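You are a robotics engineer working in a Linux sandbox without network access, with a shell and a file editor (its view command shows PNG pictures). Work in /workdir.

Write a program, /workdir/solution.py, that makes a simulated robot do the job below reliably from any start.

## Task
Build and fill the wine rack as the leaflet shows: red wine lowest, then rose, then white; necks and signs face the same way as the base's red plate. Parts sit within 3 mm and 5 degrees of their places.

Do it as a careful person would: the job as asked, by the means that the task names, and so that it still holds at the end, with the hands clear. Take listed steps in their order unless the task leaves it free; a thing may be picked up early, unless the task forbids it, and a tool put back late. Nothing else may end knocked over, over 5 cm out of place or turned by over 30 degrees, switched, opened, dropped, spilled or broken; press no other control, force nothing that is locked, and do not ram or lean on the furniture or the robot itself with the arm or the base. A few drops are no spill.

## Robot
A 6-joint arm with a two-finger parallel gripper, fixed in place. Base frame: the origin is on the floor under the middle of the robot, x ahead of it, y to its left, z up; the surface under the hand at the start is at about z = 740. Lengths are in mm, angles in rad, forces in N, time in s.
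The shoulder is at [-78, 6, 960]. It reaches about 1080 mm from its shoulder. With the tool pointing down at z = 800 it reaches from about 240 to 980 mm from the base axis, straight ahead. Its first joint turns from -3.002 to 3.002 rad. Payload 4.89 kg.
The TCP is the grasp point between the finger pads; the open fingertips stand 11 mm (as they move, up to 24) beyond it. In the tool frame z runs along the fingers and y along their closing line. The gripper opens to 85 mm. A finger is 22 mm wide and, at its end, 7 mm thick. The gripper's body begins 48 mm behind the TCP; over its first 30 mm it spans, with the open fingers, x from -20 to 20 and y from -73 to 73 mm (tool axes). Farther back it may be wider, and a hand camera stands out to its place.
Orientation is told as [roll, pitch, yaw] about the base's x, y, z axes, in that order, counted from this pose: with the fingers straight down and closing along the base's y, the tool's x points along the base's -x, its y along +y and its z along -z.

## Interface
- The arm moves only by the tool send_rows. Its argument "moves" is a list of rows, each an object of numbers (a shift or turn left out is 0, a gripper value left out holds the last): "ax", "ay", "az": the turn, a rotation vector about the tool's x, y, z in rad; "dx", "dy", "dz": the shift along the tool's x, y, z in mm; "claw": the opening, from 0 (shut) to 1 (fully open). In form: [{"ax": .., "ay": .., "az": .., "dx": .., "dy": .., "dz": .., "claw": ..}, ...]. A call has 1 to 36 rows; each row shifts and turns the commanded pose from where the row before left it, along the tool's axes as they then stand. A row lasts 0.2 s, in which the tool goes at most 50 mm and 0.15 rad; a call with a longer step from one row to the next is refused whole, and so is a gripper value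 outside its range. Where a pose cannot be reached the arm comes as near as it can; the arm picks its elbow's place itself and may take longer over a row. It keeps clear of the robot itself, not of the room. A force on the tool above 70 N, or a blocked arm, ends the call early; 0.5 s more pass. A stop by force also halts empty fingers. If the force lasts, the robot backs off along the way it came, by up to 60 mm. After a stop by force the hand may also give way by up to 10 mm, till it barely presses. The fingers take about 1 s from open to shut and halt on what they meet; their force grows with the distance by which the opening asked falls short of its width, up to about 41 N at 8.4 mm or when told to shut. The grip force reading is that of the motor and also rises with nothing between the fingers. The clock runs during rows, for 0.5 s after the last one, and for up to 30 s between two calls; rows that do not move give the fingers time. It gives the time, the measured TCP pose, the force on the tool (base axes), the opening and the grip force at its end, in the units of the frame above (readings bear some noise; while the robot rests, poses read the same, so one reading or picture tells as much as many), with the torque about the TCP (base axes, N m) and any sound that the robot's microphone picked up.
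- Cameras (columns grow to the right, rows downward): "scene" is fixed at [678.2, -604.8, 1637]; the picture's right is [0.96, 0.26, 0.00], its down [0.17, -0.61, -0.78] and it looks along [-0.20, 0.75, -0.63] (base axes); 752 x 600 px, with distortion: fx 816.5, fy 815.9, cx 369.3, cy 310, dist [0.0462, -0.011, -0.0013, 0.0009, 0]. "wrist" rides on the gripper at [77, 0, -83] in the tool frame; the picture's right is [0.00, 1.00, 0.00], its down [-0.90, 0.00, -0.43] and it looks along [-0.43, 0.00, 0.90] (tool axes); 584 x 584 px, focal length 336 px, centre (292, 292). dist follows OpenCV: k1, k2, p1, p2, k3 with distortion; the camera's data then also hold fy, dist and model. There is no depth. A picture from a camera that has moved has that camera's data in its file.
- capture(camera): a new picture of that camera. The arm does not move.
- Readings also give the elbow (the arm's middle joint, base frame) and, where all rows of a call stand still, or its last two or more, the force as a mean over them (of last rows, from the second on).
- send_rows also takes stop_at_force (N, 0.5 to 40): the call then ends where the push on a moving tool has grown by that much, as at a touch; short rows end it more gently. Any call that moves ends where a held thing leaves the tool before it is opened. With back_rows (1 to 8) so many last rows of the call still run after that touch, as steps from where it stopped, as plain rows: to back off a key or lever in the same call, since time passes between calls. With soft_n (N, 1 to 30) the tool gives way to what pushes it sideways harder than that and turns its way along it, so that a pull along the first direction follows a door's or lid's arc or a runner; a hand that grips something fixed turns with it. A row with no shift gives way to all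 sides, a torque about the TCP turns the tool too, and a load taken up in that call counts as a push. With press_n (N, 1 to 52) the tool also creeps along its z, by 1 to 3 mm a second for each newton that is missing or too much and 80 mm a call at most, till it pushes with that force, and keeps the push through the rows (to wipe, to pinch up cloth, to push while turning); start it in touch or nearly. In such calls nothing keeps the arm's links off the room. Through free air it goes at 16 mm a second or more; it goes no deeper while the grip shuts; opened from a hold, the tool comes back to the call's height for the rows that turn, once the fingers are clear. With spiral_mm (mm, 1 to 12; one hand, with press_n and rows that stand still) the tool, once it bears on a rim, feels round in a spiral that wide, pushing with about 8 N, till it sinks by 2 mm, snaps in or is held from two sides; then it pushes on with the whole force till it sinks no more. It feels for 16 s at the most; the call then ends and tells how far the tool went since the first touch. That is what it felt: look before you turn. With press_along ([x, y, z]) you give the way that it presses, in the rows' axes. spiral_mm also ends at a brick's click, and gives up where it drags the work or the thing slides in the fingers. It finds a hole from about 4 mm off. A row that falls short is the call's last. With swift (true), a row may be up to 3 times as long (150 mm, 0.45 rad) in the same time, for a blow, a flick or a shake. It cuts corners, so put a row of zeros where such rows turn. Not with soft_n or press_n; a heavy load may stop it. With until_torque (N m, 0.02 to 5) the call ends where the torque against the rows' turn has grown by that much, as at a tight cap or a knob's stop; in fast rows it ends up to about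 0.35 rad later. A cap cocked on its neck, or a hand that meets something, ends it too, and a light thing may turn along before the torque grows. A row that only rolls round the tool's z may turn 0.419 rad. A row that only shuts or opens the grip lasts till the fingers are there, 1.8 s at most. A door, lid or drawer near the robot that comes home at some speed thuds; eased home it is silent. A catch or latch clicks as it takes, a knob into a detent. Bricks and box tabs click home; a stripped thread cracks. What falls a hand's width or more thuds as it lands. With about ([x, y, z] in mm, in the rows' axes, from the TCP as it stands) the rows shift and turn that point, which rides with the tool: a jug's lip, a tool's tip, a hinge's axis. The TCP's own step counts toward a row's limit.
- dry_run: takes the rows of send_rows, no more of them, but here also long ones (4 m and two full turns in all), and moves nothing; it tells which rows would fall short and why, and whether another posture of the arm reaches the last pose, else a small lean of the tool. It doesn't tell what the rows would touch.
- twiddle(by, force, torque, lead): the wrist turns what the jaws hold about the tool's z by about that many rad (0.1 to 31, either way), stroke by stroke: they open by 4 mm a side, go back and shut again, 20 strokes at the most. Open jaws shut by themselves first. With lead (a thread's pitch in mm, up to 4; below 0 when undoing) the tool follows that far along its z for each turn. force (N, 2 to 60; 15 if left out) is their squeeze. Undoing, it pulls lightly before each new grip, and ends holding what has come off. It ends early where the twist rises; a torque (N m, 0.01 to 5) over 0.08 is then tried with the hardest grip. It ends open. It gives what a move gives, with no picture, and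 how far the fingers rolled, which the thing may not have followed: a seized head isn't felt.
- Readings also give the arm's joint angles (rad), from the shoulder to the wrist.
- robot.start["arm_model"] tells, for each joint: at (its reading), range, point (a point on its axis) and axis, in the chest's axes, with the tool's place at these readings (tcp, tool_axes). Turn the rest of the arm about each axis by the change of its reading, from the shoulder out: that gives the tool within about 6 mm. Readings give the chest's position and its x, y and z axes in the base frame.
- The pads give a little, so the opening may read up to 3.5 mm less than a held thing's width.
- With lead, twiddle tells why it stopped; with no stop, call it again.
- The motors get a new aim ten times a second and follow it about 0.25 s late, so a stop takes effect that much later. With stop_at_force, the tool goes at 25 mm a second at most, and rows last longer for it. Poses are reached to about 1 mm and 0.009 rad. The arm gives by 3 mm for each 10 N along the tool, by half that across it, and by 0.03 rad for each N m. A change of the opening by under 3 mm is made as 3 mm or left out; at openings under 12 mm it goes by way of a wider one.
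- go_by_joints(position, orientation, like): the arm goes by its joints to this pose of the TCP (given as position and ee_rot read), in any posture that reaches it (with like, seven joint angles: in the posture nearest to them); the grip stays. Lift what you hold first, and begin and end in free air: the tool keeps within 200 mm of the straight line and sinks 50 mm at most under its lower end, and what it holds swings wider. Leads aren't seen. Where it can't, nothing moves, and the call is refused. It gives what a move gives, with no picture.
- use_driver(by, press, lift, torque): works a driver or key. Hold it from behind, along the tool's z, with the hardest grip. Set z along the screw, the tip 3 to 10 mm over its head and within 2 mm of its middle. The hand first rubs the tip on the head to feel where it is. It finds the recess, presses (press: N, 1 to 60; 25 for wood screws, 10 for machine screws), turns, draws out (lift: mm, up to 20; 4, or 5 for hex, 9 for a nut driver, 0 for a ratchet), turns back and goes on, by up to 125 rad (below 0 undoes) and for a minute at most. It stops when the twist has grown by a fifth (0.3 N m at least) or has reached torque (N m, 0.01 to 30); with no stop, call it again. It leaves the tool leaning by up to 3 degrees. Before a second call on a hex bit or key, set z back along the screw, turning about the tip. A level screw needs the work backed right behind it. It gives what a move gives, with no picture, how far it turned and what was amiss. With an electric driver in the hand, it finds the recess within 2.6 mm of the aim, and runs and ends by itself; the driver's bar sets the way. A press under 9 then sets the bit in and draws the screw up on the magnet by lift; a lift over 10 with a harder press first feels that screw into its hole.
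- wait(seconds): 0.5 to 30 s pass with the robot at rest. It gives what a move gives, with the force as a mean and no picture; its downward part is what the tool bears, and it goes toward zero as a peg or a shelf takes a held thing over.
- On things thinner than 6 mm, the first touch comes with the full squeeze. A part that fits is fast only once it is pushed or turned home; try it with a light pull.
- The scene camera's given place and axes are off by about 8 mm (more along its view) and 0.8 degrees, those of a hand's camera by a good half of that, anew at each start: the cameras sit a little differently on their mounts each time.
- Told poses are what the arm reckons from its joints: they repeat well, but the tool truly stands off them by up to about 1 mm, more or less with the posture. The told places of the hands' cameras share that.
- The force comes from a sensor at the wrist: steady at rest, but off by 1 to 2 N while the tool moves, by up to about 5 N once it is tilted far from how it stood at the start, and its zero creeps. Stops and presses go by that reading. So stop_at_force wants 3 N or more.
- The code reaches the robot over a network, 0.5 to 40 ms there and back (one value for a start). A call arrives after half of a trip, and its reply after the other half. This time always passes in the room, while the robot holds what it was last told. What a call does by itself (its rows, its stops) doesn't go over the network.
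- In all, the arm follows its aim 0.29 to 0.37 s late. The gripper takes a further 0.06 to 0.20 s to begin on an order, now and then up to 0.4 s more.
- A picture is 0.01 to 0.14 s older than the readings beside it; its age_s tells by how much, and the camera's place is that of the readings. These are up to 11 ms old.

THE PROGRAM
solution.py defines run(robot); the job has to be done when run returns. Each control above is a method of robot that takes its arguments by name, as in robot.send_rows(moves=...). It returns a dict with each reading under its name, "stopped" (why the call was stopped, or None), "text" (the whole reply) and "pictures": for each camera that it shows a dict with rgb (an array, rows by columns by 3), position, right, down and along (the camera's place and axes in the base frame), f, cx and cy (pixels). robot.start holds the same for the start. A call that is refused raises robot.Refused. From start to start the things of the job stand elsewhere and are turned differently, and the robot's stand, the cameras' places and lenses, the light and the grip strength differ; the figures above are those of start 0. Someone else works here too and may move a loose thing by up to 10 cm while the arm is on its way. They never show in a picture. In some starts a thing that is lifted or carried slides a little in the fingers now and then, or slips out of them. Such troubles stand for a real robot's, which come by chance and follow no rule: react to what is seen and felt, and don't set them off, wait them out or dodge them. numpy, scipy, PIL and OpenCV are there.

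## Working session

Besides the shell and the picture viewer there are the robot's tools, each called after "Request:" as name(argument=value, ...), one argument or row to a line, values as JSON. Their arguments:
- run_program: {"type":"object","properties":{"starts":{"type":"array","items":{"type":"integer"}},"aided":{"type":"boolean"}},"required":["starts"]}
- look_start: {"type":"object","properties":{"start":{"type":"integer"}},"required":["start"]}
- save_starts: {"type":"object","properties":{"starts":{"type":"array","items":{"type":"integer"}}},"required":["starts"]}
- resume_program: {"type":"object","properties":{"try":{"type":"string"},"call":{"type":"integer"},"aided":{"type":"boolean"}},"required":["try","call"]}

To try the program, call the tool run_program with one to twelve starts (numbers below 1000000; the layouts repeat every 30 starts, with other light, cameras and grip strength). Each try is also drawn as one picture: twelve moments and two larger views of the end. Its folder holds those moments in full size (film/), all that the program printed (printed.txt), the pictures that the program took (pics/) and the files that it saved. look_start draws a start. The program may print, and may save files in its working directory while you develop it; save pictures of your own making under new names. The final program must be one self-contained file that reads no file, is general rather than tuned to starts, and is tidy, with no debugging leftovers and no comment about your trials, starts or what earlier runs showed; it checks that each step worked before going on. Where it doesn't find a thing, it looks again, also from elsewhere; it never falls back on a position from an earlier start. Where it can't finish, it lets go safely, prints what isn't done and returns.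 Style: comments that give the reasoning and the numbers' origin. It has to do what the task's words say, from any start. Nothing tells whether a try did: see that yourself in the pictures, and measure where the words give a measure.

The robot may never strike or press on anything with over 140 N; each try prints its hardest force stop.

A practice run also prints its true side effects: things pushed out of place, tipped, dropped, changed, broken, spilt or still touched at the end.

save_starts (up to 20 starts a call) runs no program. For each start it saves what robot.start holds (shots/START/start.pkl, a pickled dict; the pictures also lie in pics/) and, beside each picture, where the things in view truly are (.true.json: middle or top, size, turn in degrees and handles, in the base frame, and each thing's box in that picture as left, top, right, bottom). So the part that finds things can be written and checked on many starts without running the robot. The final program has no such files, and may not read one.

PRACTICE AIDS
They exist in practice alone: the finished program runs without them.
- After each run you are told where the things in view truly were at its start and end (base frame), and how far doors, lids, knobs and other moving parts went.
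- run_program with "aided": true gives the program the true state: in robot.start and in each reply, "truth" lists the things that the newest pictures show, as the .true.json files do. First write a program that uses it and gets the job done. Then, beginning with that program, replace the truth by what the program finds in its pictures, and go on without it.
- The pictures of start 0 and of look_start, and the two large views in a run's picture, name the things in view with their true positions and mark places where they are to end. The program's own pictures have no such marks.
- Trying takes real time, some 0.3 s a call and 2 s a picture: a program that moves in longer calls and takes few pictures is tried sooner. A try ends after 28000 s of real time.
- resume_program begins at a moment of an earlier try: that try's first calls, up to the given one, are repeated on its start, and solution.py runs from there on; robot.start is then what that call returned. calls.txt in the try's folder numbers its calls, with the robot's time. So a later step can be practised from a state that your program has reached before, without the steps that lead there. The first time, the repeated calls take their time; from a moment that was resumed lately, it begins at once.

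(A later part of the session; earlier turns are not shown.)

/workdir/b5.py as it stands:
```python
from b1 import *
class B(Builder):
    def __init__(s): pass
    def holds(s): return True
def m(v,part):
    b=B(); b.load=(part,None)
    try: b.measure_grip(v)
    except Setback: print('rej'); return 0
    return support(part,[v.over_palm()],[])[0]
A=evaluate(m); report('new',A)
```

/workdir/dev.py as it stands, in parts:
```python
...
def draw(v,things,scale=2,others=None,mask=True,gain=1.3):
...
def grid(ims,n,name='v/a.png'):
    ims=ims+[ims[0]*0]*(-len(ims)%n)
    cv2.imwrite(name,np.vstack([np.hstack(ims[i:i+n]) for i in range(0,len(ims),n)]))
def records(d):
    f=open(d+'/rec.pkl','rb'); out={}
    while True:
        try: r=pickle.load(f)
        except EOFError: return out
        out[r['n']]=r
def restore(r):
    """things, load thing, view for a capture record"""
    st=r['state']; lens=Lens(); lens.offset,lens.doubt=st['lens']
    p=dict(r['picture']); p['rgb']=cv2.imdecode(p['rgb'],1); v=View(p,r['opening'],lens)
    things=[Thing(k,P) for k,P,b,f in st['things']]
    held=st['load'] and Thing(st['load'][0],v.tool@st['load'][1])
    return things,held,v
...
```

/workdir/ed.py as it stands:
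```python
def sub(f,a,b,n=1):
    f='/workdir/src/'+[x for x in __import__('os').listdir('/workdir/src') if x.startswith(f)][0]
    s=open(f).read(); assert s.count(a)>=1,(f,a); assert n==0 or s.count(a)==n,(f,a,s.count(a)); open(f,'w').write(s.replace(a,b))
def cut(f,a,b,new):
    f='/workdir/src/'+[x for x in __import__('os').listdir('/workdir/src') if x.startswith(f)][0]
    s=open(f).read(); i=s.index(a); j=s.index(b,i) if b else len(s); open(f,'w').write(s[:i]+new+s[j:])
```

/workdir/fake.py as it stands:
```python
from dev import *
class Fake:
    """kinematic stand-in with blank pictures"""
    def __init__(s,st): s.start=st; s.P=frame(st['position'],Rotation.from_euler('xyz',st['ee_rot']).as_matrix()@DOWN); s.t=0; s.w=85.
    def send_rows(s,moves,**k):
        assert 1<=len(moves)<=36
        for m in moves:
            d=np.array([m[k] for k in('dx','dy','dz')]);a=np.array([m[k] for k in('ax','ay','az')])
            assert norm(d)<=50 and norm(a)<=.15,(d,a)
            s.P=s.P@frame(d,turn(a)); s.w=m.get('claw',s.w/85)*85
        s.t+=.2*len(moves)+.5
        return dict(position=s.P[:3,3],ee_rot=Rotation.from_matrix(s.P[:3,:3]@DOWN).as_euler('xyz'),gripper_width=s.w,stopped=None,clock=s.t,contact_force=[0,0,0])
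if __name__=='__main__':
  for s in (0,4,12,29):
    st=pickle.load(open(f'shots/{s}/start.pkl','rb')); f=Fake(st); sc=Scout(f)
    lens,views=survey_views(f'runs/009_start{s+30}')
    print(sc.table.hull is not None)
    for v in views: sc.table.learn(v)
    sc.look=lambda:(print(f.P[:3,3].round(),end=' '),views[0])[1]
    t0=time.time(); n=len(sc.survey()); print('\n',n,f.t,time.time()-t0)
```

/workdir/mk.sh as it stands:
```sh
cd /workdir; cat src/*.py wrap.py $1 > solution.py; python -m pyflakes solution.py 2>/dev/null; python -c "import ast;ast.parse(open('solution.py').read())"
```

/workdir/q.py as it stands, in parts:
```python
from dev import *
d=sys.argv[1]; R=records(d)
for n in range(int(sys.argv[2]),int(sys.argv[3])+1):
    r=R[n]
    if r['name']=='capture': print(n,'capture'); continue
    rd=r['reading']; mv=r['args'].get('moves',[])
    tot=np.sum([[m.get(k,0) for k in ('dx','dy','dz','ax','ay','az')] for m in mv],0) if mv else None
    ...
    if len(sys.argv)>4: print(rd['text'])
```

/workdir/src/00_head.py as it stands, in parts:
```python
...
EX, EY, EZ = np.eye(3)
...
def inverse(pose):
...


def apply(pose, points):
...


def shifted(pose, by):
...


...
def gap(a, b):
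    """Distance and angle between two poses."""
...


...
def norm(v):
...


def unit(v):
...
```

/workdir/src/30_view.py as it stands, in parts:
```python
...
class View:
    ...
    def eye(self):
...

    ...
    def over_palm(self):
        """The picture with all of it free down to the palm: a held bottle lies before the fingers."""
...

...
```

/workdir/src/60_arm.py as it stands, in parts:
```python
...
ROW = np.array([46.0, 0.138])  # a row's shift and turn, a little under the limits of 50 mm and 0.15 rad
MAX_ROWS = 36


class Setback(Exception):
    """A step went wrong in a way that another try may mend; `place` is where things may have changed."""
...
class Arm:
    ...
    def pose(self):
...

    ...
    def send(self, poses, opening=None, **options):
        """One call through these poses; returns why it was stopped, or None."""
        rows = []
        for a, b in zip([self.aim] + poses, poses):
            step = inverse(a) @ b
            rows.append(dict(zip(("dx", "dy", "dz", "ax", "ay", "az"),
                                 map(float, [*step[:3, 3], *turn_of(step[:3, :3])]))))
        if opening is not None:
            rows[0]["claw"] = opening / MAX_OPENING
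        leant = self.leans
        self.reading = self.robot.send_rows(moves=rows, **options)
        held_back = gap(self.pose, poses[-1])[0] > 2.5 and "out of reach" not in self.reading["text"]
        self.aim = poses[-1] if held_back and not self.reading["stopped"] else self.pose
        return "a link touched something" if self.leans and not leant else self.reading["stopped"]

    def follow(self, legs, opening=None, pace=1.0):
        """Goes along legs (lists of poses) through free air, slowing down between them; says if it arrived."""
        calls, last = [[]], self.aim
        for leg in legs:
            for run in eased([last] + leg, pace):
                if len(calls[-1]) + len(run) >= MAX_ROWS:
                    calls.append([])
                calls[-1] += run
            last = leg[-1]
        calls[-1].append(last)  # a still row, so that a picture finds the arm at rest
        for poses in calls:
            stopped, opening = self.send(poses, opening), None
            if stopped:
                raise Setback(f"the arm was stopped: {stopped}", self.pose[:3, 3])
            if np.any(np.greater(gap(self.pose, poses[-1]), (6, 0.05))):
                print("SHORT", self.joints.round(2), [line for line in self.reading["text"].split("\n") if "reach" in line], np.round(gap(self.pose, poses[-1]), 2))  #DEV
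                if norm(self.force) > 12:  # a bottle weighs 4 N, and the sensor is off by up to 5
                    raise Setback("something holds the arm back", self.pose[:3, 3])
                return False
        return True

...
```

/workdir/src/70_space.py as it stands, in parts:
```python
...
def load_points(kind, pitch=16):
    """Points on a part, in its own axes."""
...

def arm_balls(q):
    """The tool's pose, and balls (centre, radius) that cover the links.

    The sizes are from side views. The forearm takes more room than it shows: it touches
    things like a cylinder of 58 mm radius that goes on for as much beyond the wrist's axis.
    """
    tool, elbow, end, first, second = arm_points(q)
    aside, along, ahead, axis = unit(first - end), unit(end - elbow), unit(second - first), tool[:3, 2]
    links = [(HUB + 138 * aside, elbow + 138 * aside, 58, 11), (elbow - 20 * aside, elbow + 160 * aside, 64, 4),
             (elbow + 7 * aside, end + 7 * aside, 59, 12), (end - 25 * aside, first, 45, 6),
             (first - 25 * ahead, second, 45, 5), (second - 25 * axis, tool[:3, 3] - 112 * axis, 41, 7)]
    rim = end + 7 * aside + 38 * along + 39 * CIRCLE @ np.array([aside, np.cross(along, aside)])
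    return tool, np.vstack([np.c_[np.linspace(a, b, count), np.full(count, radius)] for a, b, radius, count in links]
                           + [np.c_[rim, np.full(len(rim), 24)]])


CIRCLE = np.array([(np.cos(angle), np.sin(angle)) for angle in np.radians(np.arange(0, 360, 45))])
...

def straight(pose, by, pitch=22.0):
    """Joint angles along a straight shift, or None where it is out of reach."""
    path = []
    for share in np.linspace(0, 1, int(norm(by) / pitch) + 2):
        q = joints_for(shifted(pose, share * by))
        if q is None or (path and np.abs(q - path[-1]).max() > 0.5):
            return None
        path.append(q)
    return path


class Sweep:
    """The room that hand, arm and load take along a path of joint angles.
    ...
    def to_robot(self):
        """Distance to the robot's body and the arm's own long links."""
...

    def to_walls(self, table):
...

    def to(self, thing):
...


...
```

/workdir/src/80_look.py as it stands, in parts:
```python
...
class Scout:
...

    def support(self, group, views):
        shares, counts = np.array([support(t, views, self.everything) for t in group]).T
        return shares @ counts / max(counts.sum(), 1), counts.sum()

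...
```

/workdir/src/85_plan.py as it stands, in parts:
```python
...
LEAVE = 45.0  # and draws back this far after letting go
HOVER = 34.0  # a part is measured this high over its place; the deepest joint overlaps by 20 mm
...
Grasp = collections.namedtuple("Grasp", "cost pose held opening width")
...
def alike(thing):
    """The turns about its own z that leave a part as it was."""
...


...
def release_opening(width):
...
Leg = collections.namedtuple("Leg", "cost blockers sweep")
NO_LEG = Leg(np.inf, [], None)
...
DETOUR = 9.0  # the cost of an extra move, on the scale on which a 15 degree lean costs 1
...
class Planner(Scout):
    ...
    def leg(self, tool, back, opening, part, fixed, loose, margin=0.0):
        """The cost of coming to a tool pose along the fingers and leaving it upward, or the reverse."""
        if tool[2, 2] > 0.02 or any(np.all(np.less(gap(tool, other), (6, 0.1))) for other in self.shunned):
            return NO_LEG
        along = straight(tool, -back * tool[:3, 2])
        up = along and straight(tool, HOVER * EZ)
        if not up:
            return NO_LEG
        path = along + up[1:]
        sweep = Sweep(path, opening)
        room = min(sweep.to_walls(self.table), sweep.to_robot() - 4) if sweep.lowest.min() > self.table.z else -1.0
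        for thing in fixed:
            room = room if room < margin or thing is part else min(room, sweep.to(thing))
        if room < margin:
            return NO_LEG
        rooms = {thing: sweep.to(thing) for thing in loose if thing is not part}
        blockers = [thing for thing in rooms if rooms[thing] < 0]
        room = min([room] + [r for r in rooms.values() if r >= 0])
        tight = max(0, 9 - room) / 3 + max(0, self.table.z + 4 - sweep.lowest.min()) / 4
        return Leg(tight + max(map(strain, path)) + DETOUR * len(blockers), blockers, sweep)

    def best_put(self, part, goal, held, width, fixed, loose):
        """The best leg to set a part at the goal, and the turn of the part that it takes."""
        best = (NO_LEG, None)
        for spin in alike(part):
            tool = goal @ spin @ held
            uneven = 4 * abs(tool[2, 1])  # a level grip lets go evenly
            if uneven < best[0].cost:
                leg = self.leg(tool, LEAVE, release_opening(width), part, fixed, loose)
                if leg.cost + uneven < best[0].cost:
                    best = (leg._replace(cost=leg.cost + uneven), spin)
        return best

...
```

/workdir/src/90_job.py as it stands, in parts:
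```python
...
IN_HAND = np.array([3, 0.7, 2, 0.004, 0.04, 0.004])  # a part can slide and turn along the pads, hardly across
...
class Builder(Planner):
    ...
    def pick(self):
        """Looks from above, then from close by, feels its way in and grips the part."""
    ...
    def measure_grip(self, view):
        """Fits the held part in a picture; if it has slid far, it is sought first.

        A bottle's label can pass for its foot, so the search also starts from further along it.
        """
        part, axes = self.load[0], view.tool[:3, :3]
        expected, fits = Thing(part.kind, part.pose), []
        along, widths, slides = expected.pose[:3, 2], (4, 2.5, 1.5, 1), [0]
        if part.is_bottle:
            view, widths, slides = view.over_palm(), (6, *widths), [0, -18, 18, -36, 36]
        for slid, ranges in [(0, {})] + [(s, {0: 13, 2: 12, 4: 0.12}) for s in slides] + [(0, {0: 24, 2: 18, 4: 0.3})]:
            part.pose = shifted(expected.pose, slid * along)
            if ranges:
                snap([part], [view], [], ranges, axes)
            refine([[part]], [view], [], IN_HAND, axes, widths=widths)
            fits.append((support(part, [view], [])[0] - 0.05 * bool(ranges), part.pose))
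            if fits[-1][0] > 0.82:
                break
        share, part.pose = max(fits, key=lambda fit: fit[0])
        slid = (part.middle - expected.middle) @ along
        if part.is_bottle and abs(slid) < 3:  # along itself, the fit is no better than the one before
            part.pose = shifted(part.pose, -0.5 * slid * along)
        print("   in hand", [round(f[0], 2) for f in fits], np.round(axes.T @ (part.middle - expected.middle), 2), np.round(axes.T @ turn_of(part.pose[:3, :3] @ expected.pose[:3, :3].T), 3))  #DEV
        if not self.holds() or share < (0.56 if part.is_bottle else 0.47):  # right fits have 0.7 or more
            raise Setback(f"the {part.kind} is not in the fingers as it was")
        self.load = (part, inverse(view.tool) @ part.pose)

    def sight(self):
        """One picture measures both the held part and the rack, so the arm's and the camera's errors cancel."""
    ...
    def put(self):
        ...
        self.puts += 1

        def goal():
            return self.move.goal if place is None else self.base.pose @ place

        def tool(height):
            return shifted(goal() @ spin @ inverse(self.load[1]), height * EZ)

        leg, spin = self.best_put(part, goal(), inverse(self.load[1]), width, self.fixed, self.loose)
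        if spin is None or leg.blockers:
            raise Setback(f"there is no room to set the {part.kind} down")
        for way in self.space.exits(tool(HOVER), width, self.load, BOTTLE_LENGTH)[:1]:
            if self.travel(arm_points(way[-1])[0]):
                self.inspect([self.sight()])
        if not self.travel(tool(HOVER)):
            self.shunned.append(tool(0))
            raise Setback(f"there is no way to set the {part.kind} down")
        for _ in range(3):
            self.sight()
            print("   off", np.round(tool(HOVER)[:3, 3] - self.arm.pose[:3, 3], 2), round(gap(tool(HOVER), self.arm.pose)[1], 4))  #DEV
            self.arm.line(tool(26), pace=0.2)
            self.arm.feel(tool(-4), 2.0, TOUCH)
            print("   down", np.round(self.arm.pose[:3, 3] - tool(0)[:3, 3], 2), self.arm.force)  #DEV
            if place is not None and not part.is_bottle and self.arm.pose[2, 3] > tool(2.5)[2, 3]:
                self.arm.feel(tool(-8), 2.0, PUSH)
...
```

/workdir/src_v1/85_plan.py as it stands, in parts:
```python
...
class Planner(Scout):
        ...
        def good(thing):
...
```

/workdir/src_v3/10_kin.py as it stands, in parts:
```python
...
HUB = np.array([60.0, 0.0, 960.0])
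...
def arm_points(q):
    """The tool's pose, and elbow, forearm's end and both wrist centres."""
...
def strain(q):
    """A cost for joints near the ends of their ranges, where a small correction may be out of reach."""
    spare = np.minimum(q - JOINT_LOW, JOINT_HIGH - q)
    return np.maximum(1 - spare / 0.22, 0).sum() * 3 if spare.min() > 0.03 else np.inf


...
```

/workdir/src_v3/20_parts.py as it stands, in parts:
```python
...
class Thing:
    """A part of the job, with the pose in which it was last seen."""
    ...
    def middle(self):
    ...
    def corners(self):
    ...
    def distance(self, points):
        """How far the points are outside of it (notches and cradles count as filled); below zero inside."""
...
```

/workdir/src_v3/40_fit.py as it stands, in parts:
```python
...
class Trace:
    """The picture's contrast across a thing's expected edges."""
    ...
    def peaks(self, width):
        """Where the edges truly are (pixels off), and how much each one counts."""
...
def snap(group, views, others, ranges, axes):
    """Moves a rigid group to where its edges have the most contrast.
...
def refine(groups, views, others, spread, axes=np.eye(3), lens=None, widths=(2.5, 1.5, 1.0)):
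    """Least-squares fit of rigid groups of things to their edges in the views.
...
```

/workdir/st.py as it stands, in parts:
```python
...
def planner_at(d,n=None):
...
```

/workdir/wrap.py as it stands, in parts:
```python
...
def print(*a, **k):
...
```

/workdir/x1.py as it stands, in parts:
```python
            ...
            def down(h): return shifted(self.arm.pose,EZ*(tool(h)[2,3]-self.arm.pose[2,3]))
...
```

```bash
cd /workdir && python q.py runs/024_start205 329 336 | cut -c1-220;  python - <<'E'
from dev import *
R=records('runs/024_start205')
for n in (332,333): print([l for l in R[n]['reading']['text'].split('\n') if 'leant' in l or 'elbow' in l])
st=R[332]['state']
for n in (331,332,333):
    if R[n]['name']=='capture': continue
    q=np.delete(R[n]['reading']['joint angles'],2); s=Sweep([q],30)
    for k,P,b,f in st['things']:
        t=Thing(k,P); d=t.distance(s.balls[0,:,:3])-s.balls[0,:,3]
        if d.min()<60: print(n,k,t.middle.round(),d.argmin(),d.min().round(1))
    print(n,q,'low',(s.balls[0,:,2]-s.balls[0,:,3]).min()-740, s.to_robot())
print(st['hull'])
E
grep -n -B12 -A6 "link touched" runs/024_start205/log.txt | cut -c1-150
```

```text
329 capture
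330 send_rows 23 [114.368 204.865 128.643   0.075   0.014  -2.627] {} None [ 524.2  513.1 1042.6] [ 0.082 -0.059  0.539] [ 0.2 -0.9  0.5] 62.8 None [0.61 0.42 1.33 1.82 1.49 0.08]
331 capture
332 send_rows 26 [-212.18   -67.553   17.358   -0.939    1.377    0.854] {} 0.8705882352941177 [575.1 467.8 821.3] [-1.236  1.567 -1.835] [-0.3 -1.6  1.1] 74.0 None [0.26 1.32 0.62 0.38 0.71 0.  ]
333 send_rows 21 [ 161.054  -19.038 -167.956   -0.118   -1.415    0.966] {} None [ 609.6  516.3 1105.1] [-0.159 -0.091 -1.063] [-0.2 -0.8 -0.5] 74.0 None [0.6  0.82 0.47 1.12 1.65 1.68]
334 capture
335 send_rows 11 [ 53.005 -46.946  -1.884  -0.151  -0.151  -1.038] {} None [ 540.1  504.4 1107.1] [-0.106 -0.127 -0.014] [ 0.2 -0.6  0.5] 74.0 None [0.67 0.46 1.1  1.6  1.73 0.69]
336 capture
['elbow: [456.1, 113.9, 1064.0]', 'the upper arm leant on something, up to 27 N']
['elbow: [312.0, 181.0, 1251.0]', 'the upper arm leant on something, up to 19 N']
332 dark rail [406. 270. 942.] 14 36.2
332 white wine [475. 299. 968.] 13 22.0
332 [0.264 1.323 0.623 0.375 0.71  0.005] low 35.58586443589161 155.90475518767138
333 [0.6   0.817 0.473 1.124 1.646 1.676] low 162.0 109.79298909685153
[[1295.133  269.145]
 [1293.632  282.207]
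 [1292.131  295.27 ]
 [1192.144  398.862]
 [1134.674  457.432]
 [ 913.573  681.733]
 [ 842.973  752.677]
 [ 469.645 1123.218]
 [ 413.153 1179.132]
 [ 402.845 1185.789]
 [ 375.21  1175.976]
 [ 308.887 1110.677]
 [ -17.8    785.678]
 [-102.064  699.646]
 [-120.24   670.059]
 [-116.294  657.633]
 [ -22.615  561.4  ]
 [ 166.974  370.001]
 [ 638.619 -100.579]
 [ 762.258 -220.166]
 [ 786.122 -237.313]
 [ 994.071  -36.199]
 [1104.348   74.539]]
373-   locate base 15 0.85 371.0 [0.201 0.   ]
374-   off [-0.36  0.37 -0.08] 0.0049
375-  # 325 stopped: stopped in row 15: the force on the tool changed by as much as was asked; the commanded pose now lies on the row's line, as far a
376-   down [0.56 0.63 0.58] [-0.5 -0.7 -1. ]
377-  # 329
378-   locate base 15 0.89 840.0 [0.399 0.001]
379-   anchor [0.17 0.07 0.  ] 13
380-   locate white wine 1 0.89 160.0 [0.92  0.003]
381-   sits white wine True [0.18 0.92 0.  ] 0.003
382- == 15 white wine True t 718 cost 2.64 0 [-0.  1. -0.]
383-  # 331
384-   locate white wine 1 0.94 80.0 [0.221 0.026]
385:Setback: the arm was stopped: a link touched something.
386-   at 15 [575. 468. 821.] 74.0
387-  # 334
388-  # 336
389-  # 338
390-  # 340
391-  # 342
```

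```bash
cd /workdir && cat > u1.py <<'E'
from dev import *
import os
out=[]
for d in sorted(glob.glob('runs/02[0-4]_start*')):
    if not os.path.exists(d+'/rec.pkl'): continue
    try: R=records(d)
    except Exception: continue
    for n,r in R.items():
        if r['name']=='capture' or not r['state']: continue
        q=np.delete(r['reading']['joint angles'],2)
        if q[1]<0.75: continue
        tool,elbow,end,first,second=arm_points(q); aside=unit(first-end); along=unit(elbow-HUB); down=np.cross(aside,along); down*=-np.sign(down[2])
        best=None
        for k,P,b,f in r['state']['things']:
            if k=='leaflet': continue
            t=Thing(k,P)
            if t.middle[2]<800: continue
            p=apply(P,load_points(k,6)) ; p=p[t.distance(p)<1]-elbow
            c=np.c_[p@along,p@aside-138,p@down]
            c=c[(c[:,0]<90)&(c[:,0]>-425)]
            if len(c):
                rr=norm(c[:,1:]); i=rr.argmin()
                if best is None or rr[i]<best[0]: best=(rr[i],c[i].round(),k)
        if best and best[0]<125: out.append((round(best[0]),d[5:],n,best[1],best[2],'upper arm' in r['reading']['text']))
out.sort(key=lambda o:o[0])
for o in out[:25]: print(o)
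E
python u1.py
```

```text
(82, '024_start205', 332, array([-30., -13.,  81.]), 'white wine', True)
(88, '024_start205', 345, array([-31., -11.,  87.]), 'white wine', False)
(106, '024_start205', 347, array([-32., -22., 104.]), 'white wine', False)
```

```bash
cd /workdir && grep -v "locate\|anchor" runs/024_start206/log.txt | cut -c1-140 | sed -n '/== 2 /,/== 4 /p' | grep -v "^  # [0-9]*$" | head -50; for s in 190 203; do grep -B22 -A3 "does not go home" runs/024_start$s/log.txt | grep -v "locate\|anchor\|^  # [0-9]*$" | cut -c1-120; done
```

```text
 == 2 red wine True t 158 cost 5.49 0.4 [ 0.  1. -0.]
   gripped None 51.2 43.0 [-1.3  3.1 -2.1] [0.442 0.005]
   in hand [0.88] [ 0.19 -0.36 -0.47] [ 0.    -0.012 -0.   ]
   in hand [0.94] [ 0.54  0.2  -0.54] [ 0.    -0.02  -0.001]
   off [-0.45 -0.44 -0.83] 0.0275
  # 95 stopped: stopped in row 16: the force on the tool changed by as much as was asked; the commanded pose now lies on the row's line, as 
   down [ 0.25 -0.26  1.13] [ 1.4 -1.2 -1.4]
   sits red wine True [ 0.58 -0.86 -0.  ] 0.011
 == 3 red wine True t 207 cost 10.02 1.2 [ 0.  1. -0.]
   gripped None 51.7 42.3 [-0.8  4.4 -0.8] [1.085 0.003]
Setback: there is no room to set the red wine down.
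   at 3 [789.  95. 872.] 51.7
Setback: there is no room to set the red wine down.
   at 3 [789.  95. 872.] 51.7
  # 112 stopped: stopped in row 17: the force on the tool changed by as much as was asked; the commanded pose now lies on the row's line, as
 == 3 red wine True t 270 cost 10.6 1.2 [ 0.  1. -0.]
   gripped None 51.7 43.4 [ 0.2  1.4 -0.3] [1.098 0.007]
Setback: there is no room to set the red wine down.
   at 3 [884. 173. 872.] 51.7
Setback: there is no room to set the red wine down.
   at 3 [884. 173. 872.] 51.7
  # 138 stopped: stopped in row 16: the force on the tool changed by as much as was asked; the commanded pose now lies on the row's line, as
 == 3 red wine True t 331 cost 10.57 1.2 [ 0.  1. -0.]
   gripped None 51.7 42.7 [-0.3  0.4 -0.6] [1.035 0.005]
   in hand [0.91] [-0.87 -0.09  0.69] [-0.002  0.005  0.002]
   in hand [0.96] [ 1.36 -0.05 -1.47] [-0.003 -0.038  0.003]
   off [ 0.06  0.52 -1.73] 0.0382
  # 166 stopped: stopped in row 16: the force on the tool changed by as much as was asked; the commanded pose now lies on the row's line, as
   down [0.74 0.18 1.03] [ 2.6 -3.9 -3.4]
   sits red wine True [ 0.58  0.28 -0.  ] 0.008
   sits red wine True [-0.29 -0.75 -0.  ] 0.011
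 == 4 side board True t 381 cost 2.08 0.0 [ 0. -0.  1.]
   in hand [0.73, 0.68, 0.39, 0.75, 0.29, 0.59, 0.68] [-22.56   0.11 -12.51] [-0.     0.023  0.001]
   in hand [0.83] [-0.08 -0.05  0.19] [-0.001  0.005  0.001]
   off [-0.38 -0.08  0.52] 0.0067
  # 196 stopped: stopped in row 12: the force on the tool changed by as much as was asked; the commanded pose now lies o
   down [0.08 0.18 9.48] [-0.5  1.3 -1.4]
   in hand [0.85] [ 0.   -0.02  0.01] [-0.     0.     0.001]
   off [0.37 0.75 0.23] 0.0087
  # 200 stopped: stopped in row 13: the force on the tool changed by as much as was asked; the commanded pose now lies o
   down [-0.17  1.05  8.87] [-0.2  1.8 -1.8]
   in hand [0.85] [ 0.   -0.01  0.01] [-0. -0.  0.]
   off [-0.03  0.24  0.54] 0.005
  # 204 stopped: stopped in row 13: the force on the tool changed by as much as was asked; the commanded pose now lies o
   down [0.33 0.26 9.26] [-0.5  1.1 -2.2]
Setback: the rose wine does not go home.
   at 8 [580. 545. 926.] 51.1
   gripped None 51.4 27.5 [-3.9  3.   2. ] [0.288 0.007]
   in hand [0.52, 0.55, 0.6, 0.58, 0.64, 0.58, 0.67] [10.1  -0.06  5.24] [ 0.003 -0.283 -0.002]
   in hand [0.74, 0.67, 0.91] [14.19  0.2  17.05] [ 0.003 -0.028 -0.002]
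   off [ 11.32 -18.69  -2.28] 0.0264
  # 362 stopped: stopped in row 11: the force on the tool changed by as much as was asked; the commanded pose now lies o
   down [-0.02 -0.01 11.68] [-0.9  3.  -0.7]
   in hand [0.94] [-0.43  0.11  0.39] [-0.     0.007  0.   ]
   off [-0.37 -0.46  1.47] 0.0086
  # 366 stopped: stopped in row 12: the force on the tool changed by as much as was asked; the commanded pose now lies o
   down [ 0.37 -0.34 11.03] [-0.7  2.7 -0.9]
   in hand [0.94] [0.02 0.01 0.05] [-0.     0.001  0.   ]
   off [ 0.14 -0.15  0.91] 0.0016
  # 370 stopped: stopped in row 12: the force on the tool changed by as much as was asked; the commanded pose now lies o
   down [-0.14 -0.15 11.09] [-1.   2.7 -0.8]
Setback: the white wine does not go home.
   at 15 [454. 471. 997.] 49.2
```

```bash
cd /workdir && grep -B30 "does not go home" runs/024_start190/log.txt | grep -v "locate\|anchor" | head -14| cut -c1-120; python -c "
from dev import *
R=records('runs/024_start190'); print([n for n in range(185,206) if R[n]['name']=='capture'])
ims=[]
for n in [n for n in range(188,196) if R[n]['name']=='capture']:
    things,held,v=restore(R[n])
    if held: held=Thing(held.kind,v.tool@R[n+1]['state']['load'][1]); ims.append(draw(v,[held],1,mask=False))
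R=records('runs/024_start203')
for n in [n for n in range(355,362) if R[n]['name']=='capture']:
    things,held,v=restore(R[n])
    if held: held=Thing(held.kind,v.tool@R[n+1]['state']['load'][1]); ims.append(draw(v,[held],1,mask=False))
grid(ims,2)
"
cat > e7.py <<'E'
from st import *
R=records('runs/024_start206'); n=next(n for n in range(100,115) if R[n]['state']['load'])+1
b=planner_at('runs/024_start206',n); st=R[n]['state']; part=Thing(st['load'][0],np.eye(4)); held=inverse(st['load'][1]); goal=st['move'][0]; g=Grasp(*st['move'][2])
for h in (held,g.held):
  for spin in alike(part):
    tool=goal@spin@h
    if abs(tool[2,1])<0.45 and tool[2,2]<0:
        a=straight(tool,-LEAVE*tool[:3,2]); u=straight(tool,HOVER*EZ)
        if a and u:
            s=Sweep(a+u,63); print(tool[2,1].round(2),round(s.to_robot(),1),round(s.to_walls(b.table),1),max(map(strain,a+u)),{t.kind:round(s.to(t),1) for t in b.things if s.to(t)<5})
        else: print(tool[2,1].round(2),'unreach')
  print()
E
python e7.py
```

```text
   sits oak rail True [-0.37 -0.17 -0.  ] 0.001
 == 8 rose wine True t 373 cost 2.82 0.4 [-0.  1.  0.]
  # 184
  # 186
   gripped None 51.1 20.7 [-2.  -0.6  1.7] [0.405 0.012]
  # 192
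   in hand [0.73, 0.68, 0.39, 0.75, 0.29, 0.59, 0.68] [-22.56   0.11 -12.51] [-0.     0.023  0.001]
  # 194
   in hand [0.83] [-0.08 -0.05  0.19] [-0.001  0.005  0.001]
   off [-0.38 -0.08  0.52] 0.0067
  # 196 stopped: stopped in row 12: the force on the tool changed by as much as was asked; the commanded pose now lies o
   down [0.08 0.18 9.48] [-0.5  1.3 -1.4]
  # 198
   in hand [0.85] [ 0.   -0.02  0.01] [-0.     0.     0.001]
[186, 192, 194, 198, 202]
-0.31 unreach
-0.1 unreach
0.1 unreach
0.31 unreach

-0.31 unreach
-0.1 unreach
0.1 unreach
0.31 unreach
```

View /workdir/v/a.png

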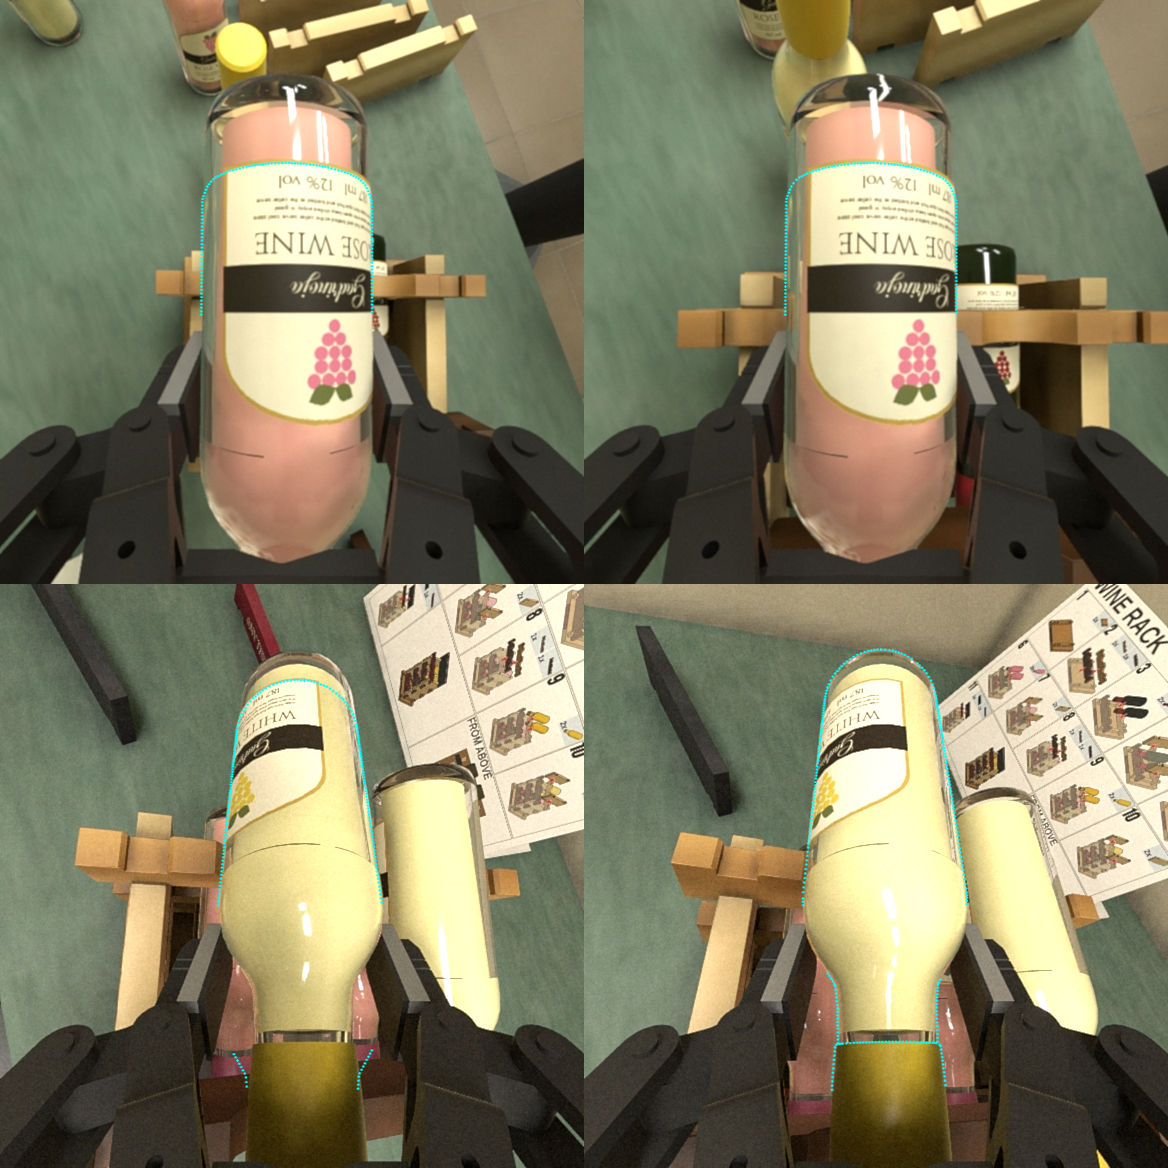

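```bash
cd /workdir && cat b0.py; cat > b6.py <<'E'
from dev import *
# candidates for each held-bottle picture: fits started from many axial offsets about the reference
E=pickle.load(open('lay/held.pkl','rb'))
def hits(thing,view):
    trace=Trace(view,thing,[],3); offset,weight=trace.peaks(1.0); allowed=np.maximum(0.9,0.6*norm(trace.pull))
    h=((np.abs(offset)<allowed)&(weight>0.3))[trace.clean]; l=(np.abs(trace.along@thing.pose[:3,2])>0.5)[trace.clean]
    return h[l].sum(),l.sum(),h[~l].sum(),(~l).sum()
items=[(e['d'],e['kind'],e['caps'][-1],e['caps'][-1]['state']['load'][1],0) for e in E[::2] if e['done']]
for d,n,off in (('runs/024_start190',192,0),('runs/024_start190',194,-26),('runs/024_start203',358,None),('runs/024_start203',360,None)):
    R=records(d); r=R[n]; items.append((d,r['state']['load'][0],r,R[361]['state']['load'][1] if off is None else R[192]['state']['load'][1],0))
out=[]
for d,kind,r,load,_ in items:
    v=restore(r)[2].over_palm(); axes=v.tool[:3,:3]; ref=Thing(kind,v.tool@load); along=ref.pose[:3,2]; C=[]
    for s in (None,0,-18,18,-36,36,-54):
        part=Thing(kind,shifted(ref.pose,(s or 0)*along))
        if s is not None: snap([part],[v],[],{0:13,2:12,4:.12},axes)
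        refine([[part]],[v],[],IN_HAND,axes,widths=(6,4,2.5,1.5,1))
        C.append([(part.middle-ref.middle)@along,np.abs(part.corners()-ref.corners()).max(),*hits(part,v)])
    out.append((d,kind,np.array(C)))
pickle.dump(out,open('lay/cand.pkl','wb'))
for o in out[-4:]: print(o[0],o[1]); print(o[2].round(0))
E
python b6.py
```

```text
from dev import *
out=[]
for d in sorted(glob.glob('runs/022*')+glob.glob('runs/023*')):
    R=records(d); N=max(R); n=1
    while n<N:
        st=R[n]['state']
        if not(st and st['load'] and st['load'][0] in WINES and st['move'][1] is not None): n+=1; continue
        n0=n
        while n<N and R[n]['state']['load']: n+=1
        caps=[k for k in range(n0,n) if R[k]['name']=='capture']
        if not caps or len(caps)>4: caps=caps[:2]; done=False
        else: done=True
        if not caps: continue
        e=dict(d=d[-3:],kind=st['load'][0],prior=st['load'][1],place=st['move'][1],g=st['move'][2][0],caps=[R[k] for k in caps],after=[R[k+1]['state'] for k in caps],done=False)
        a=next((k for k in range(n,min(n+5,N)) if R[k]['name']=='capture'),None)
        if done and a and R[n-1]['name']=='send_rows' and R[n-1]['reading']['gripper_width']>58:
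            rd=R[n-2]['reading']; e['hand']=frame(rd['position'],Rotation.from_euler('xyz',rd['ee_rot']).as_matrix()@DOWN); e['force']=rd['contact_force']
            T=R[a+1]['state']['things']; base=[P for k,P,b,f in T if k=='base'][0]
            e['final']=inverse(base)@T[-1][1]; e['done']=T[-1][0]==e['kind']
        out.append(e)
pickle.dump(out,open('lay/held.pkl','wb')); print(len(out),sum(e['done'] for e in out))
runs/024_start190 rose wine
[[  1.   1. 156. 182.  47.  77.]
 [  1.   1. 157. 182.  46.  77.]
 [-14.  14. 119. 199.  20.  71.]
 [ 26.  24. 116. 150.  61.  73.]
 [-27.  30. 112. 202.   9.  72.]
 [ 42.  39.  88. 120.  40.  74.]
 [-54.  51.  90. 220.   8.  30.]]
runs/024_start190 rose wine
[[  1.   1. 159. 182.  39.  77.]
 [  3.   3. 142. 177.  67.  79.]
 [ -0.   2. 157. 182.  30.  77.]
 [ 26.  24. 125. 150.  61.  74.]
 [-26.  24. 103. 214.   4.  42.]
 [ 26.  25. 127. 150.  63.  76.]
 [-58.  56.  74. 220.  10.  26.]]
runs/024_start203 white wine
[[ -0.   1. 181. 197.  57.  59.]
 [ -0.   1. 181. 197.  57.  59.]
 [ -6.  11. 134. 192.  25.  56.]
 [ 12.  11. 150. 194.  46.  58.]
 [-27.  25. 105. 193.  13.  77.]
 [ 49.  46. 132. 164.  40.  66.]
 [-46.  41.  53. 156.  28.  82.]]
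runs/024_start203 white wine
[[ -0.   0. 183. 196.  59.  60.]
 [ -0.   0. 183. 196.  59.  60.]
 [ -2.   7. 154. 191.  48.  59.]
 [ 14.  14. 138. 193.  45.  59.]
 [-27.  27.  95. 176.  23.  77.]
 [ 49.  45. 133. 162.  36.  65.]
 [-46.  45.  65. 163.   4.  50.]]
```

```bash
cd /workdir && cat > b7.py <<'E'
import pickle,numpy as np
O=pickle.load(open('lay/cand.pkl','rb'))
def ev(name,f):
    M=[]
    for d,k,C in O:
        s=f(*C[:,2:].T); good=np.abs(C[:,0])<5; bad=np.abs(C[:,0])>8
        if good.any() and bad.any(): M.append((s[good].max()-s[bad].max())/max(abs(s[good].max()),1e-9))
    M=np.array(M); print(name,len(M),np.sort(M)[:8].round(2))
ev('share',lambda a,b,c,d:(a/b+c/np.maximum(d,1))/2)
for t in (0,.3,.4,.5,.6):
  for w in (0.5,1,1.5): ev(f'count {t} {w}',lambda a,b,c,d:a-t*b+w*(c-t*d))
print(np.percentile([max(((C[:,2]/C[:,3]+C[:,4]/C[:,5])/2)[np.abs(C[:,0])>8]) for d,k,C in O if (np.abs(C[:,0])>8).any()],[50,90,97,100]))
E
python b7.py
```

```text
share 67 [-0.1  -0.02  0.04  0.06  0.08  0.08  0.1   0.11]
count 0 0.5 67 [0.06 0.11 0.13 0.13 0.14 0.14 0.15 0.16]
count 0 1 67 [0.09 0.1  0.13 0.15 0.16 0.17 0.18 0.19]
count 0 1.5 67 [0.08 0.09 0.14 0.14 0.15 0.18 0.2  0.21]
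count 0.3 0.5 67 [0.09 0.14 0.2  0.2  0.21 0.22 0.22 0.22]
count 0.3 1 67 [0.08 0.12 0.19 0.19 0.21 0.25 0.26 0.27]
count 0.3 1.5 67 [0.06 0.08 0.18 0.18 0.2  0.25 0.26 0.27]
count 0.4 0.5 67 [0.08 0.18 0.22 0.22 0.23 0.25 0.27 0.28]
count 0.4 1 67 [0.07 0.12 0.21 0.21 0.25 0.29 0.29 0.3 ]
count 0.4 1.5 67 [0.04 0.07 0.19 0.19 0.22 0.27 0.29 0.3 ]
count 0.5 0.5 67 [0.05 0.24 0.25 0.25 0.25 0.3  0.32 0.35]
count 0.5 1 67 [0.05 0.11 0.23 0.24 0.29 0.33 0.33 0.36]
count 0.5 1.5 67 [0.   0.06 0.22 0.22 0.25 0.31 0.34 0.37]
count 0.6 0.5 67 [0.01 0.27 0.29 0.3  0.37 0.38 0.39 0.43]
count 0.6 1 67 [0.02 0.09 0.27 0.28 0.36 0.4  0.4  0.47]
count 0.6 1.5 67 [-0.08  0.03  0.26  0.27  0.31  0.37  0.42  0.45]
[0.61558442 0.80612732 0.84627565 0.85740446]
```

```bash
cd /workdir && sed -i 's/abs(tool\[2,1\])<0.45 and/abs(tool[2,1])<0.95 and/; s/max(map(strain,a+u)),/max(map(strain,a+u)),np.min([np.minimum(q-JOINT_LOW,JOINT_HIGH-q) for q in a+u],0),/' e7.py && python e7.py
```

```text
-0.31 unreach
-0.1 unreach
0.1 unreach
0.31 unreach
0.5 unreach
0.67 49.2 25.0 2.717312373058683 [1.204 1.08  0.791 1.293 0.193 0.048] {'dark rail': -6.9, 'red wine': -23.7}
0.81 unreach
0.91 unreach
-0.91 175.4 25.0 1.8931945586523355 [1.461 0.943 0.596 0.848 0.081 0.343] {'side board': -39.7, 'base': -11.0, 'dark rail': -11.5}
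-0.81 172.2 25.0 0.47871269311371667 [1.509 1.057 0.549 1.01  0.266 0.185] {'side board': -10.3, 'base': -9.5, 'dark rail': -10.0}
-0.67 166.1 25.0 1.7419893139280882 [1.576 1.144 0.531 1.111 0.466 0.092] {'base': -0.7, 'dark rail': -3.0}
-0.5 156.8 25.0 inf [1.658 1.206 0.533 1.18  0.679 0.028] {'dark rail': 3.1}

-0.31 unreach
-0.1 unreach
0.1 unreach
0.31 unreach
0.5 unreach
0.67 49.1 25.0 2.6447837161344037 [1.205 1.078 0.792 1.287 0.194 0.052] {'dark rail': -6.7, 'red wine': -24.3}
0.81 28.4 25.0 inf [1.151 0.988 0.86  1.23  0.001 0.153] {'dark rail': -12.0, 'red wine': -24.7}
0.91 unreach
-0.91 175.4 25.0 1.85982905850396 [1.462 0.94  0.599 0.841 0.084 0.352] {'side board': -40.9, 'base': -10.8, 'dark rail': -11.7}
-0.81 172.2 25.0 0.3938637118224917 [1.511 1.054 0.551 1.004 0.268 0.191] {'side board': -11.5, 'base': -9.8, 'dark rail': -9.2}
-0.67 166.0 25.0 1.684394976312519 [1.577 1.141 0.533 1.106 0.468 0.096] {'base': -1.0, 'dark rail': -3.1}
-0.5 156.8 25.0 2.587736526924645 [1.659 1.203 0.534 1.176 0.68  0.03 ] {'dark rail': 3.6}
```

```bash
cd /workdir && cat > p5.py <<'E'
from ed import *
# aim
sub('60','''        held_back = gap(self.pose, poses[-1])[0] > 2.5 and "out of reach" not in self.reading["text"]
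        self.aim = poses[-1] if held_back and not self.reading["stopped"] else self.pose
''','''        held_back = gap(self.pose, poses[-1])[0] > 2.5 and (self.leans or norm(self.force) > PRESSED)
        self.aim = poses[-1] if held_back and not self.reading["stopped"] else self.pose
''')
sub('60','MAX_ROWS = 36\n','MAX_ROWS = 36\nPRESSED = 10.0  # N: a bottle weighs 4, and the sensor is off by up to 5\n')
sub('60','''            stopped, opening = self.send(poses, opening), None
''','''            allowed = 4 + 0.015 * gap(self.aim, poses[-1])[0]  # rows go by the tool's axes, which are off by 0.01 rad
            stopped, opening = self.send(poses, opening), None
''')
sub('60','gap(self.pose, poses[-1]), (6, 0.05))):','gap(self.pose, poses[-1]), (allowed, 0.05))):')
sub('60','if norm(self.force) > 12:  # a bottle weighs 4 N, and the sensor is off by up to 5','if norm(self.force) > PRESSED:')
# upper arm
cut('70','def arm_balls','def straight','''CIRCLE = np.array([(np.cos(angle), np.sin(angle)) for angle in np.radians(np.arange(0, 360, 36))])
LONG_LINKS = 27  # the first balls, up to the forearm's end: the hand itself can run into these


def arm_balls(q):
    """The tool's pose, and balls (centre, radius) that cover the links.

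    The sizes are from side views. The two long links take more room than they show: they touch things
    like cylinders round their joints' housings, of 86 and 58 mm radius, which end 60 mm beyond the joint.
    """
    tool, elbow, end, first, second = arm_points(q)
    aside, ahead, axis = unit(first - end), unit(second - first), tool[:3, 2]
    links = [(HUB + 138 * aside, elbow + 138 * aside, 88, 12), (elbow - 20 * aside, elbow + 160 * aside, 64, 4),
             (elbow + 7 * aside, end + 7 * aside, 59, 12), (end - 25 * aside, first, 45, 6),
             (first - 25 * ahead, second, 45, 5), (second - 25 * axis, tool[:3, 3] - 112 * axis, 41, 7)]
    balls = [np.c_[np.linspace(a, b, count), np.full(count, radius)] for a, b, radius, count in links]
    for a, b, radius, _ in (links[0], links[2]):  # the cylinders' far rims
        along = unit(b - a)
        rim = b + 38 * along + (radius - 20) * CIRCLE @ np.array([aside, np.cross(along, aside)])
        balls.append(np.c_[rim, np.full(len(rim), 24)])
    return tool, np.vstack(balls)


''')
# lenient check at execution
sub('85','''        """The cost of coming to a tool pose along the fingers and leaving it upward, or the reverse."""''',
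'''        """The cost of coming to a tool pose along the fingers and leaving it upward, or the reverse.

        A margin below zero is for checking a move once it is under way: the spare room may then be used up.
        """''')
sub('85','blockers = [thing for thing in rooms if rooms[thing] < 0]','blockers = [thing for thing in rooms if rooms[thing] < min(margin, 0)]')
sub('85','''        return Leg(tight + max(map(strain, path)) + DETOUR * len(blockers), blockers, sweep)''',
'''        strained = min(max(map(strain, path)), np.inf if margin >= 0 else DETOUR)
        return Leg(tight + strained + DETOUR * len(blockers), blockers, sweep)''')
sub('85','def best_put(self, part, goal, held, width, fixed, loose):','def best_put(self, part, goal, held, width, fixed, loose, margin=0.0):')
sub('85','leg = self.leg(tool, LEAVE, release_opening(width), part, fixed, loose)','leg = self.leg(tool, LEAVE, release_opening(width), part, fixed, loose, margin)')
sub('10','spare.min() > 0.03','spare.min() > 0.04')
sub('90','leg, spin = self.best_put(part, goal(), inverse(self.load[1]), width, self.fixed, self.loose)\n','leg, spin = self.best_put(part, goal(), inverse(self.load[1]), width, self.fixed, self.loose, -1.5)\n')
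sub('90','''            self.sight()
            print("   off"''','''            self.sight()
            if self.leg(tool(0), LEAVE, release_opening(width), part, self.things, [], -3.0).cost == np.inf:
                raise Setback(f"the {part.kind} has slid too far in the fingers")
            print("   off"''')
# matches
cut('40','def support','','''def matches(thing, views, others):
    """For points on a thing's edges: whether each shows where expected, and whether its edge runs lengthwise."""
    hits, lengthwise = [np.zeros(0, bool)], [np.zeros(0, bool)]
    for view in views:
        trace = Trace(view, thing, others, 3)
        if len(trace.points):
            offset, weight = trace.peaks(1.0)
            allowed = np.maximum(0.9, 0.6 * norm(trace.pull))
            hits.append(((np.abs(offset) < allowed) & (weight > 0.3))[trace.clean])
            lengthwise.append((np.abs(trace.along @ thing.pose[:3, 2 if thing.is_bottle else 0]) > 0.5)[trace.clean])
    return np.concatenate(hits), np.concatenate(lengthwise)


def support(thing, views, others):
    """The share of a thing's edges that show where expected, and how many were checked.

    Lengthwise and crosswise edges count half each: a part that has moved along
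    itself still has its long edges in place.
    """
    hits, lengthwise = matches(thing, views, others)
    shares = [hits[pick].mean() for pick in (lengthwise, ~lengthwise) if pick.sum() >= 3]
    return (float(np.mean(shares)) if shares else 0.0), len(hits)


''')
sub('90','''        A bottle's label can pass for its foot, so the search also starts from further along it.
''','''        The edge of a bottle's label can pass for its foot. So its fit also starts from
        further along it, and that one wins which accounts for the most edge points.
''')
sub('90','''            fits.append((support(part, [view], [])[0] - 0.05 * bool(ranges), part.pose))
            if fits[-1][0] > 0.82:
                break
        share, part.pose = max(fits, key=lambda fit: fit[0])
''','''            share = support(part, [view], [])[0]
            merit = np.sum(matches(part, [view], [])[0] - 0.3) if part.is_bottle else share
            fits.append((merit * (0.95 if ranges else 1), share, part.pose))
            if share > 0.82 and not part.is_bottle:
                break
        _, share, part.pose = max(fits, key=lambda fit: fit[0])
''')
sub('90','[round(f[0], 2) for f in fits]','[round(float(f[0]), 2) for f in fits], round(share, 2)')
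E
python p5.py && sh mk.sh && python b5.py 2>&1 | tail -8; (timeout 500 python t10.py 30 34 40 43 49 54 59 > o1.txt 2>&1 & timeout 500 python t10.py 31 42 46 64 72 89 > o2.txt 2>&1; wait; cat o1.txt o2.txt)
```

```text
new
  all    128 x -0.16±0.49( 3.2) y  0.30±0.56(22.3) z  0.40±0.60( 4.1) tilt -0.05±1.36(10.9) share [0.73 0.83 0.95]
  g0      42 x -0.12±0.37( 1.5) y  0.17±0.39( 1.5) z  0.58±0.43( 4.1) tilt -0.26±0.62( 4.0) share [0.73 0.79 0.98]
  g.4     32 x -0.32±0.52( 1.7) y  0.20±0.65( 1.2) z  0.21±0.37( 1.5) tilt -0.03±2.01( 5.7) share [0.75 0.8  0.93]
  g1.2    47 x  0.13±0.53( 3.2) y  0.49±0.48(22.3) z  0.22±0.58( 2.8) tilt  0.35±1.60(10.9) share [0.82 0.88 0.95]
  g2       7 x -0.38±0.31( 1.2) y  0.83±0.42( 1.7) z  0.34±1.06( 2.5) tilt -0.33±2.41( 3.1) share [0.81 0.85 0.91]
  red     44 x -0.17±0.65( 1.7) y  0.41±0.55( 1.8) z  0.31±0.76( 2.2) tilt -0.35±1.08( 5.4) share [0.81 0.88 0.95]
  clear   84 x -0.16±0.43( 3.2) y  0.26±0.61(22.3) z  0.43±0.53( 4.1) tilt  0.14±1.38(10.9) share [0.73 0.8  0.94]
30 597 or2 dr2 rw3 rw6 sb2 sb2 or2 dr4 pw4 pw4 sb3 sb4 or3 dr2 ww3 ww4 sb3 sb2 bs2 rs3 9s/1
34 695 or3 dr2 [rw_14] [sb2!2] rw3 [rw_13!1] rw2 sb2 sb2 or2 dr3 pw9 pw8 sb2 sb2 [rs0] [dr8] [bs9] or2 dr2 ww9 [ww_12] ww3 sb3 sb2 bs2 rs2 90s/12
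40 732 or2 dr2 rw3 rw6 sb2 sb3 or2 dr2 pw3 pw4 sb4 sb2 or2 [bs2] dr2 ww3 ww4!1 sb4 sb2 bs2 rs9 10s/1
43 662 or2 dr6 rw9 [rw_14] rw2 sb2 sb2 or2 dr3 pw9 [pw_14] pw2 sb2 sb2 or2 dr9 ww9 ww7 [rs3] sb2 sb2 bs2 rs2 41s/4
49 571 or2 dr2 rw10!1 rw10 sb2 sb2 or3 dr2 pw10 pw6 sb2 sb2 or4 dr2 ww10 ww6!1 sb2 sb2 bs2 rs3 12s/2
54 784 [b0(25)] or2 dr2 rw3 rw4!1 sb2 sb3 or2 dr2 pw9 [ww2] pw4 sb2 sb4 or2 dr2 ww3 - sb8 sb2 bs8 rs3 11s/2
59 884 [rs3] [b2(125)] or2 dr2 rw3 rw6!1 sb2 sb2 or2 dr3 pw3 pw4 sb2 sb2 or3 dr2 ww4 ww4 sb6 sb2 bs2 rs4 10s/2
31 524 or2 dr2 rw4 rw4 sb2 sb3 or2 dr2 pw3 pw4 sb3 sb2 [dr7] or12 dr2 ww3 ww4 sb3 sb2 bs2 rs2 12s/3
42 725 or2 dr2 rw9 [rw_13] rw3 sb2 sb2 or7 dr2 pw9 [pw_13] pw2 sb3 sb4 or2 dr2 [bs3] ww9 - sb2 sb2 bs2 rs2 26s/3
46 652 or2 dr2 rw4 rw4 sb2 sb2 or4 dr3 pw3 pw4 sb2 sb3 or2 dr2 ww3 ww4!1 sb5 [rs10] [bs13] sb2 bs2 rs2 70s/8
64 695 or3 dr2 [rw_13] rw7!1 [rw21] [rw_12] rw3 sb2 sb2 or2 dr3 pw9 pw8 sb2 sb2 [rs0] [bs9] [dr6] or2 dr2 ww9 [ww_12] ww3 sb3 sb2 bs2 rs2 76s/7
72 725 or2 dr2 rw9 [rw_13] rw3 sb2 sb2 or7 dr2 pw9 [pw_13] pw2 sb3 sb5 or2 dr2 ww9 [ww_12] ww2 sb2 sb2 bs19 rs2 16s/3
89 884 [rs2] [b2(125)] or2 dr2 rw3 rw6 sb2 sb2 or2 dr3 pw3 pw4 sb2 sb2 or3 dr2 ww4 ww4 sb6 sb2 bs2 rs2 9s/1
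```

```bash
cd /workdir && python - <<'E'
from ed import *
sub('85','''        room = min(sweep.to_walls(self.table), sweep.to_robot() - 4) if sweep.lowest.min() > self.table.z else -1.0
''','''        if sweep.lowest.min() < self.table.z + min(margin, 0):
            return NO_LEG
        room = min(sweep.to_walls(self.table), sweep.to_robot() - 4)  # the way out may take the hand 4 mm nearer
''')
E
sh mk.sh; cat > fin.py <<'E'
import sys,glob,cv2,numpy as np
ims=[]
for d in sorted(glob.glob(sys.argv[1])):
    f=sorted(glob.glob(d+'/film/*.png'))[-1]; im=cv2.imread(f)
    p=sorted(glob.glob(d+'/pics/*wrist*.png'))
    w=cv2.imread(p[-1])
    hsv=im[:,:752]
    a=cv2.resize(im[60:480,130:630],(440,370)); b=cv2.resize(w[0:440,50:534],(407,370))
    x=np.hstack([a,b]); x=np.clip(x*1.25,0,255).astype('u1'); cv2.putText(x,d.split('start')[1],(5,25),0,.8,(255,255,255),2); ims.append(x)
ims+=[ims[0]*0]*(-len(ims)%2)
cv2.imwrite('v/a.png',np.vstack([np.hstack(ims[i:i+2]) for i in range(0,len(ims),2)]))
E
ls runs/024_start193/pics | tail -3; python fin.py 'runs/024*'; python -c "
import cv2;print(cv2.imread('runs/024_start193/film/11_1251s.png').shape)"
```

```text
624_wrist.png
630_wrist.json
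630_wrist.png
(400, 640, 3)
```

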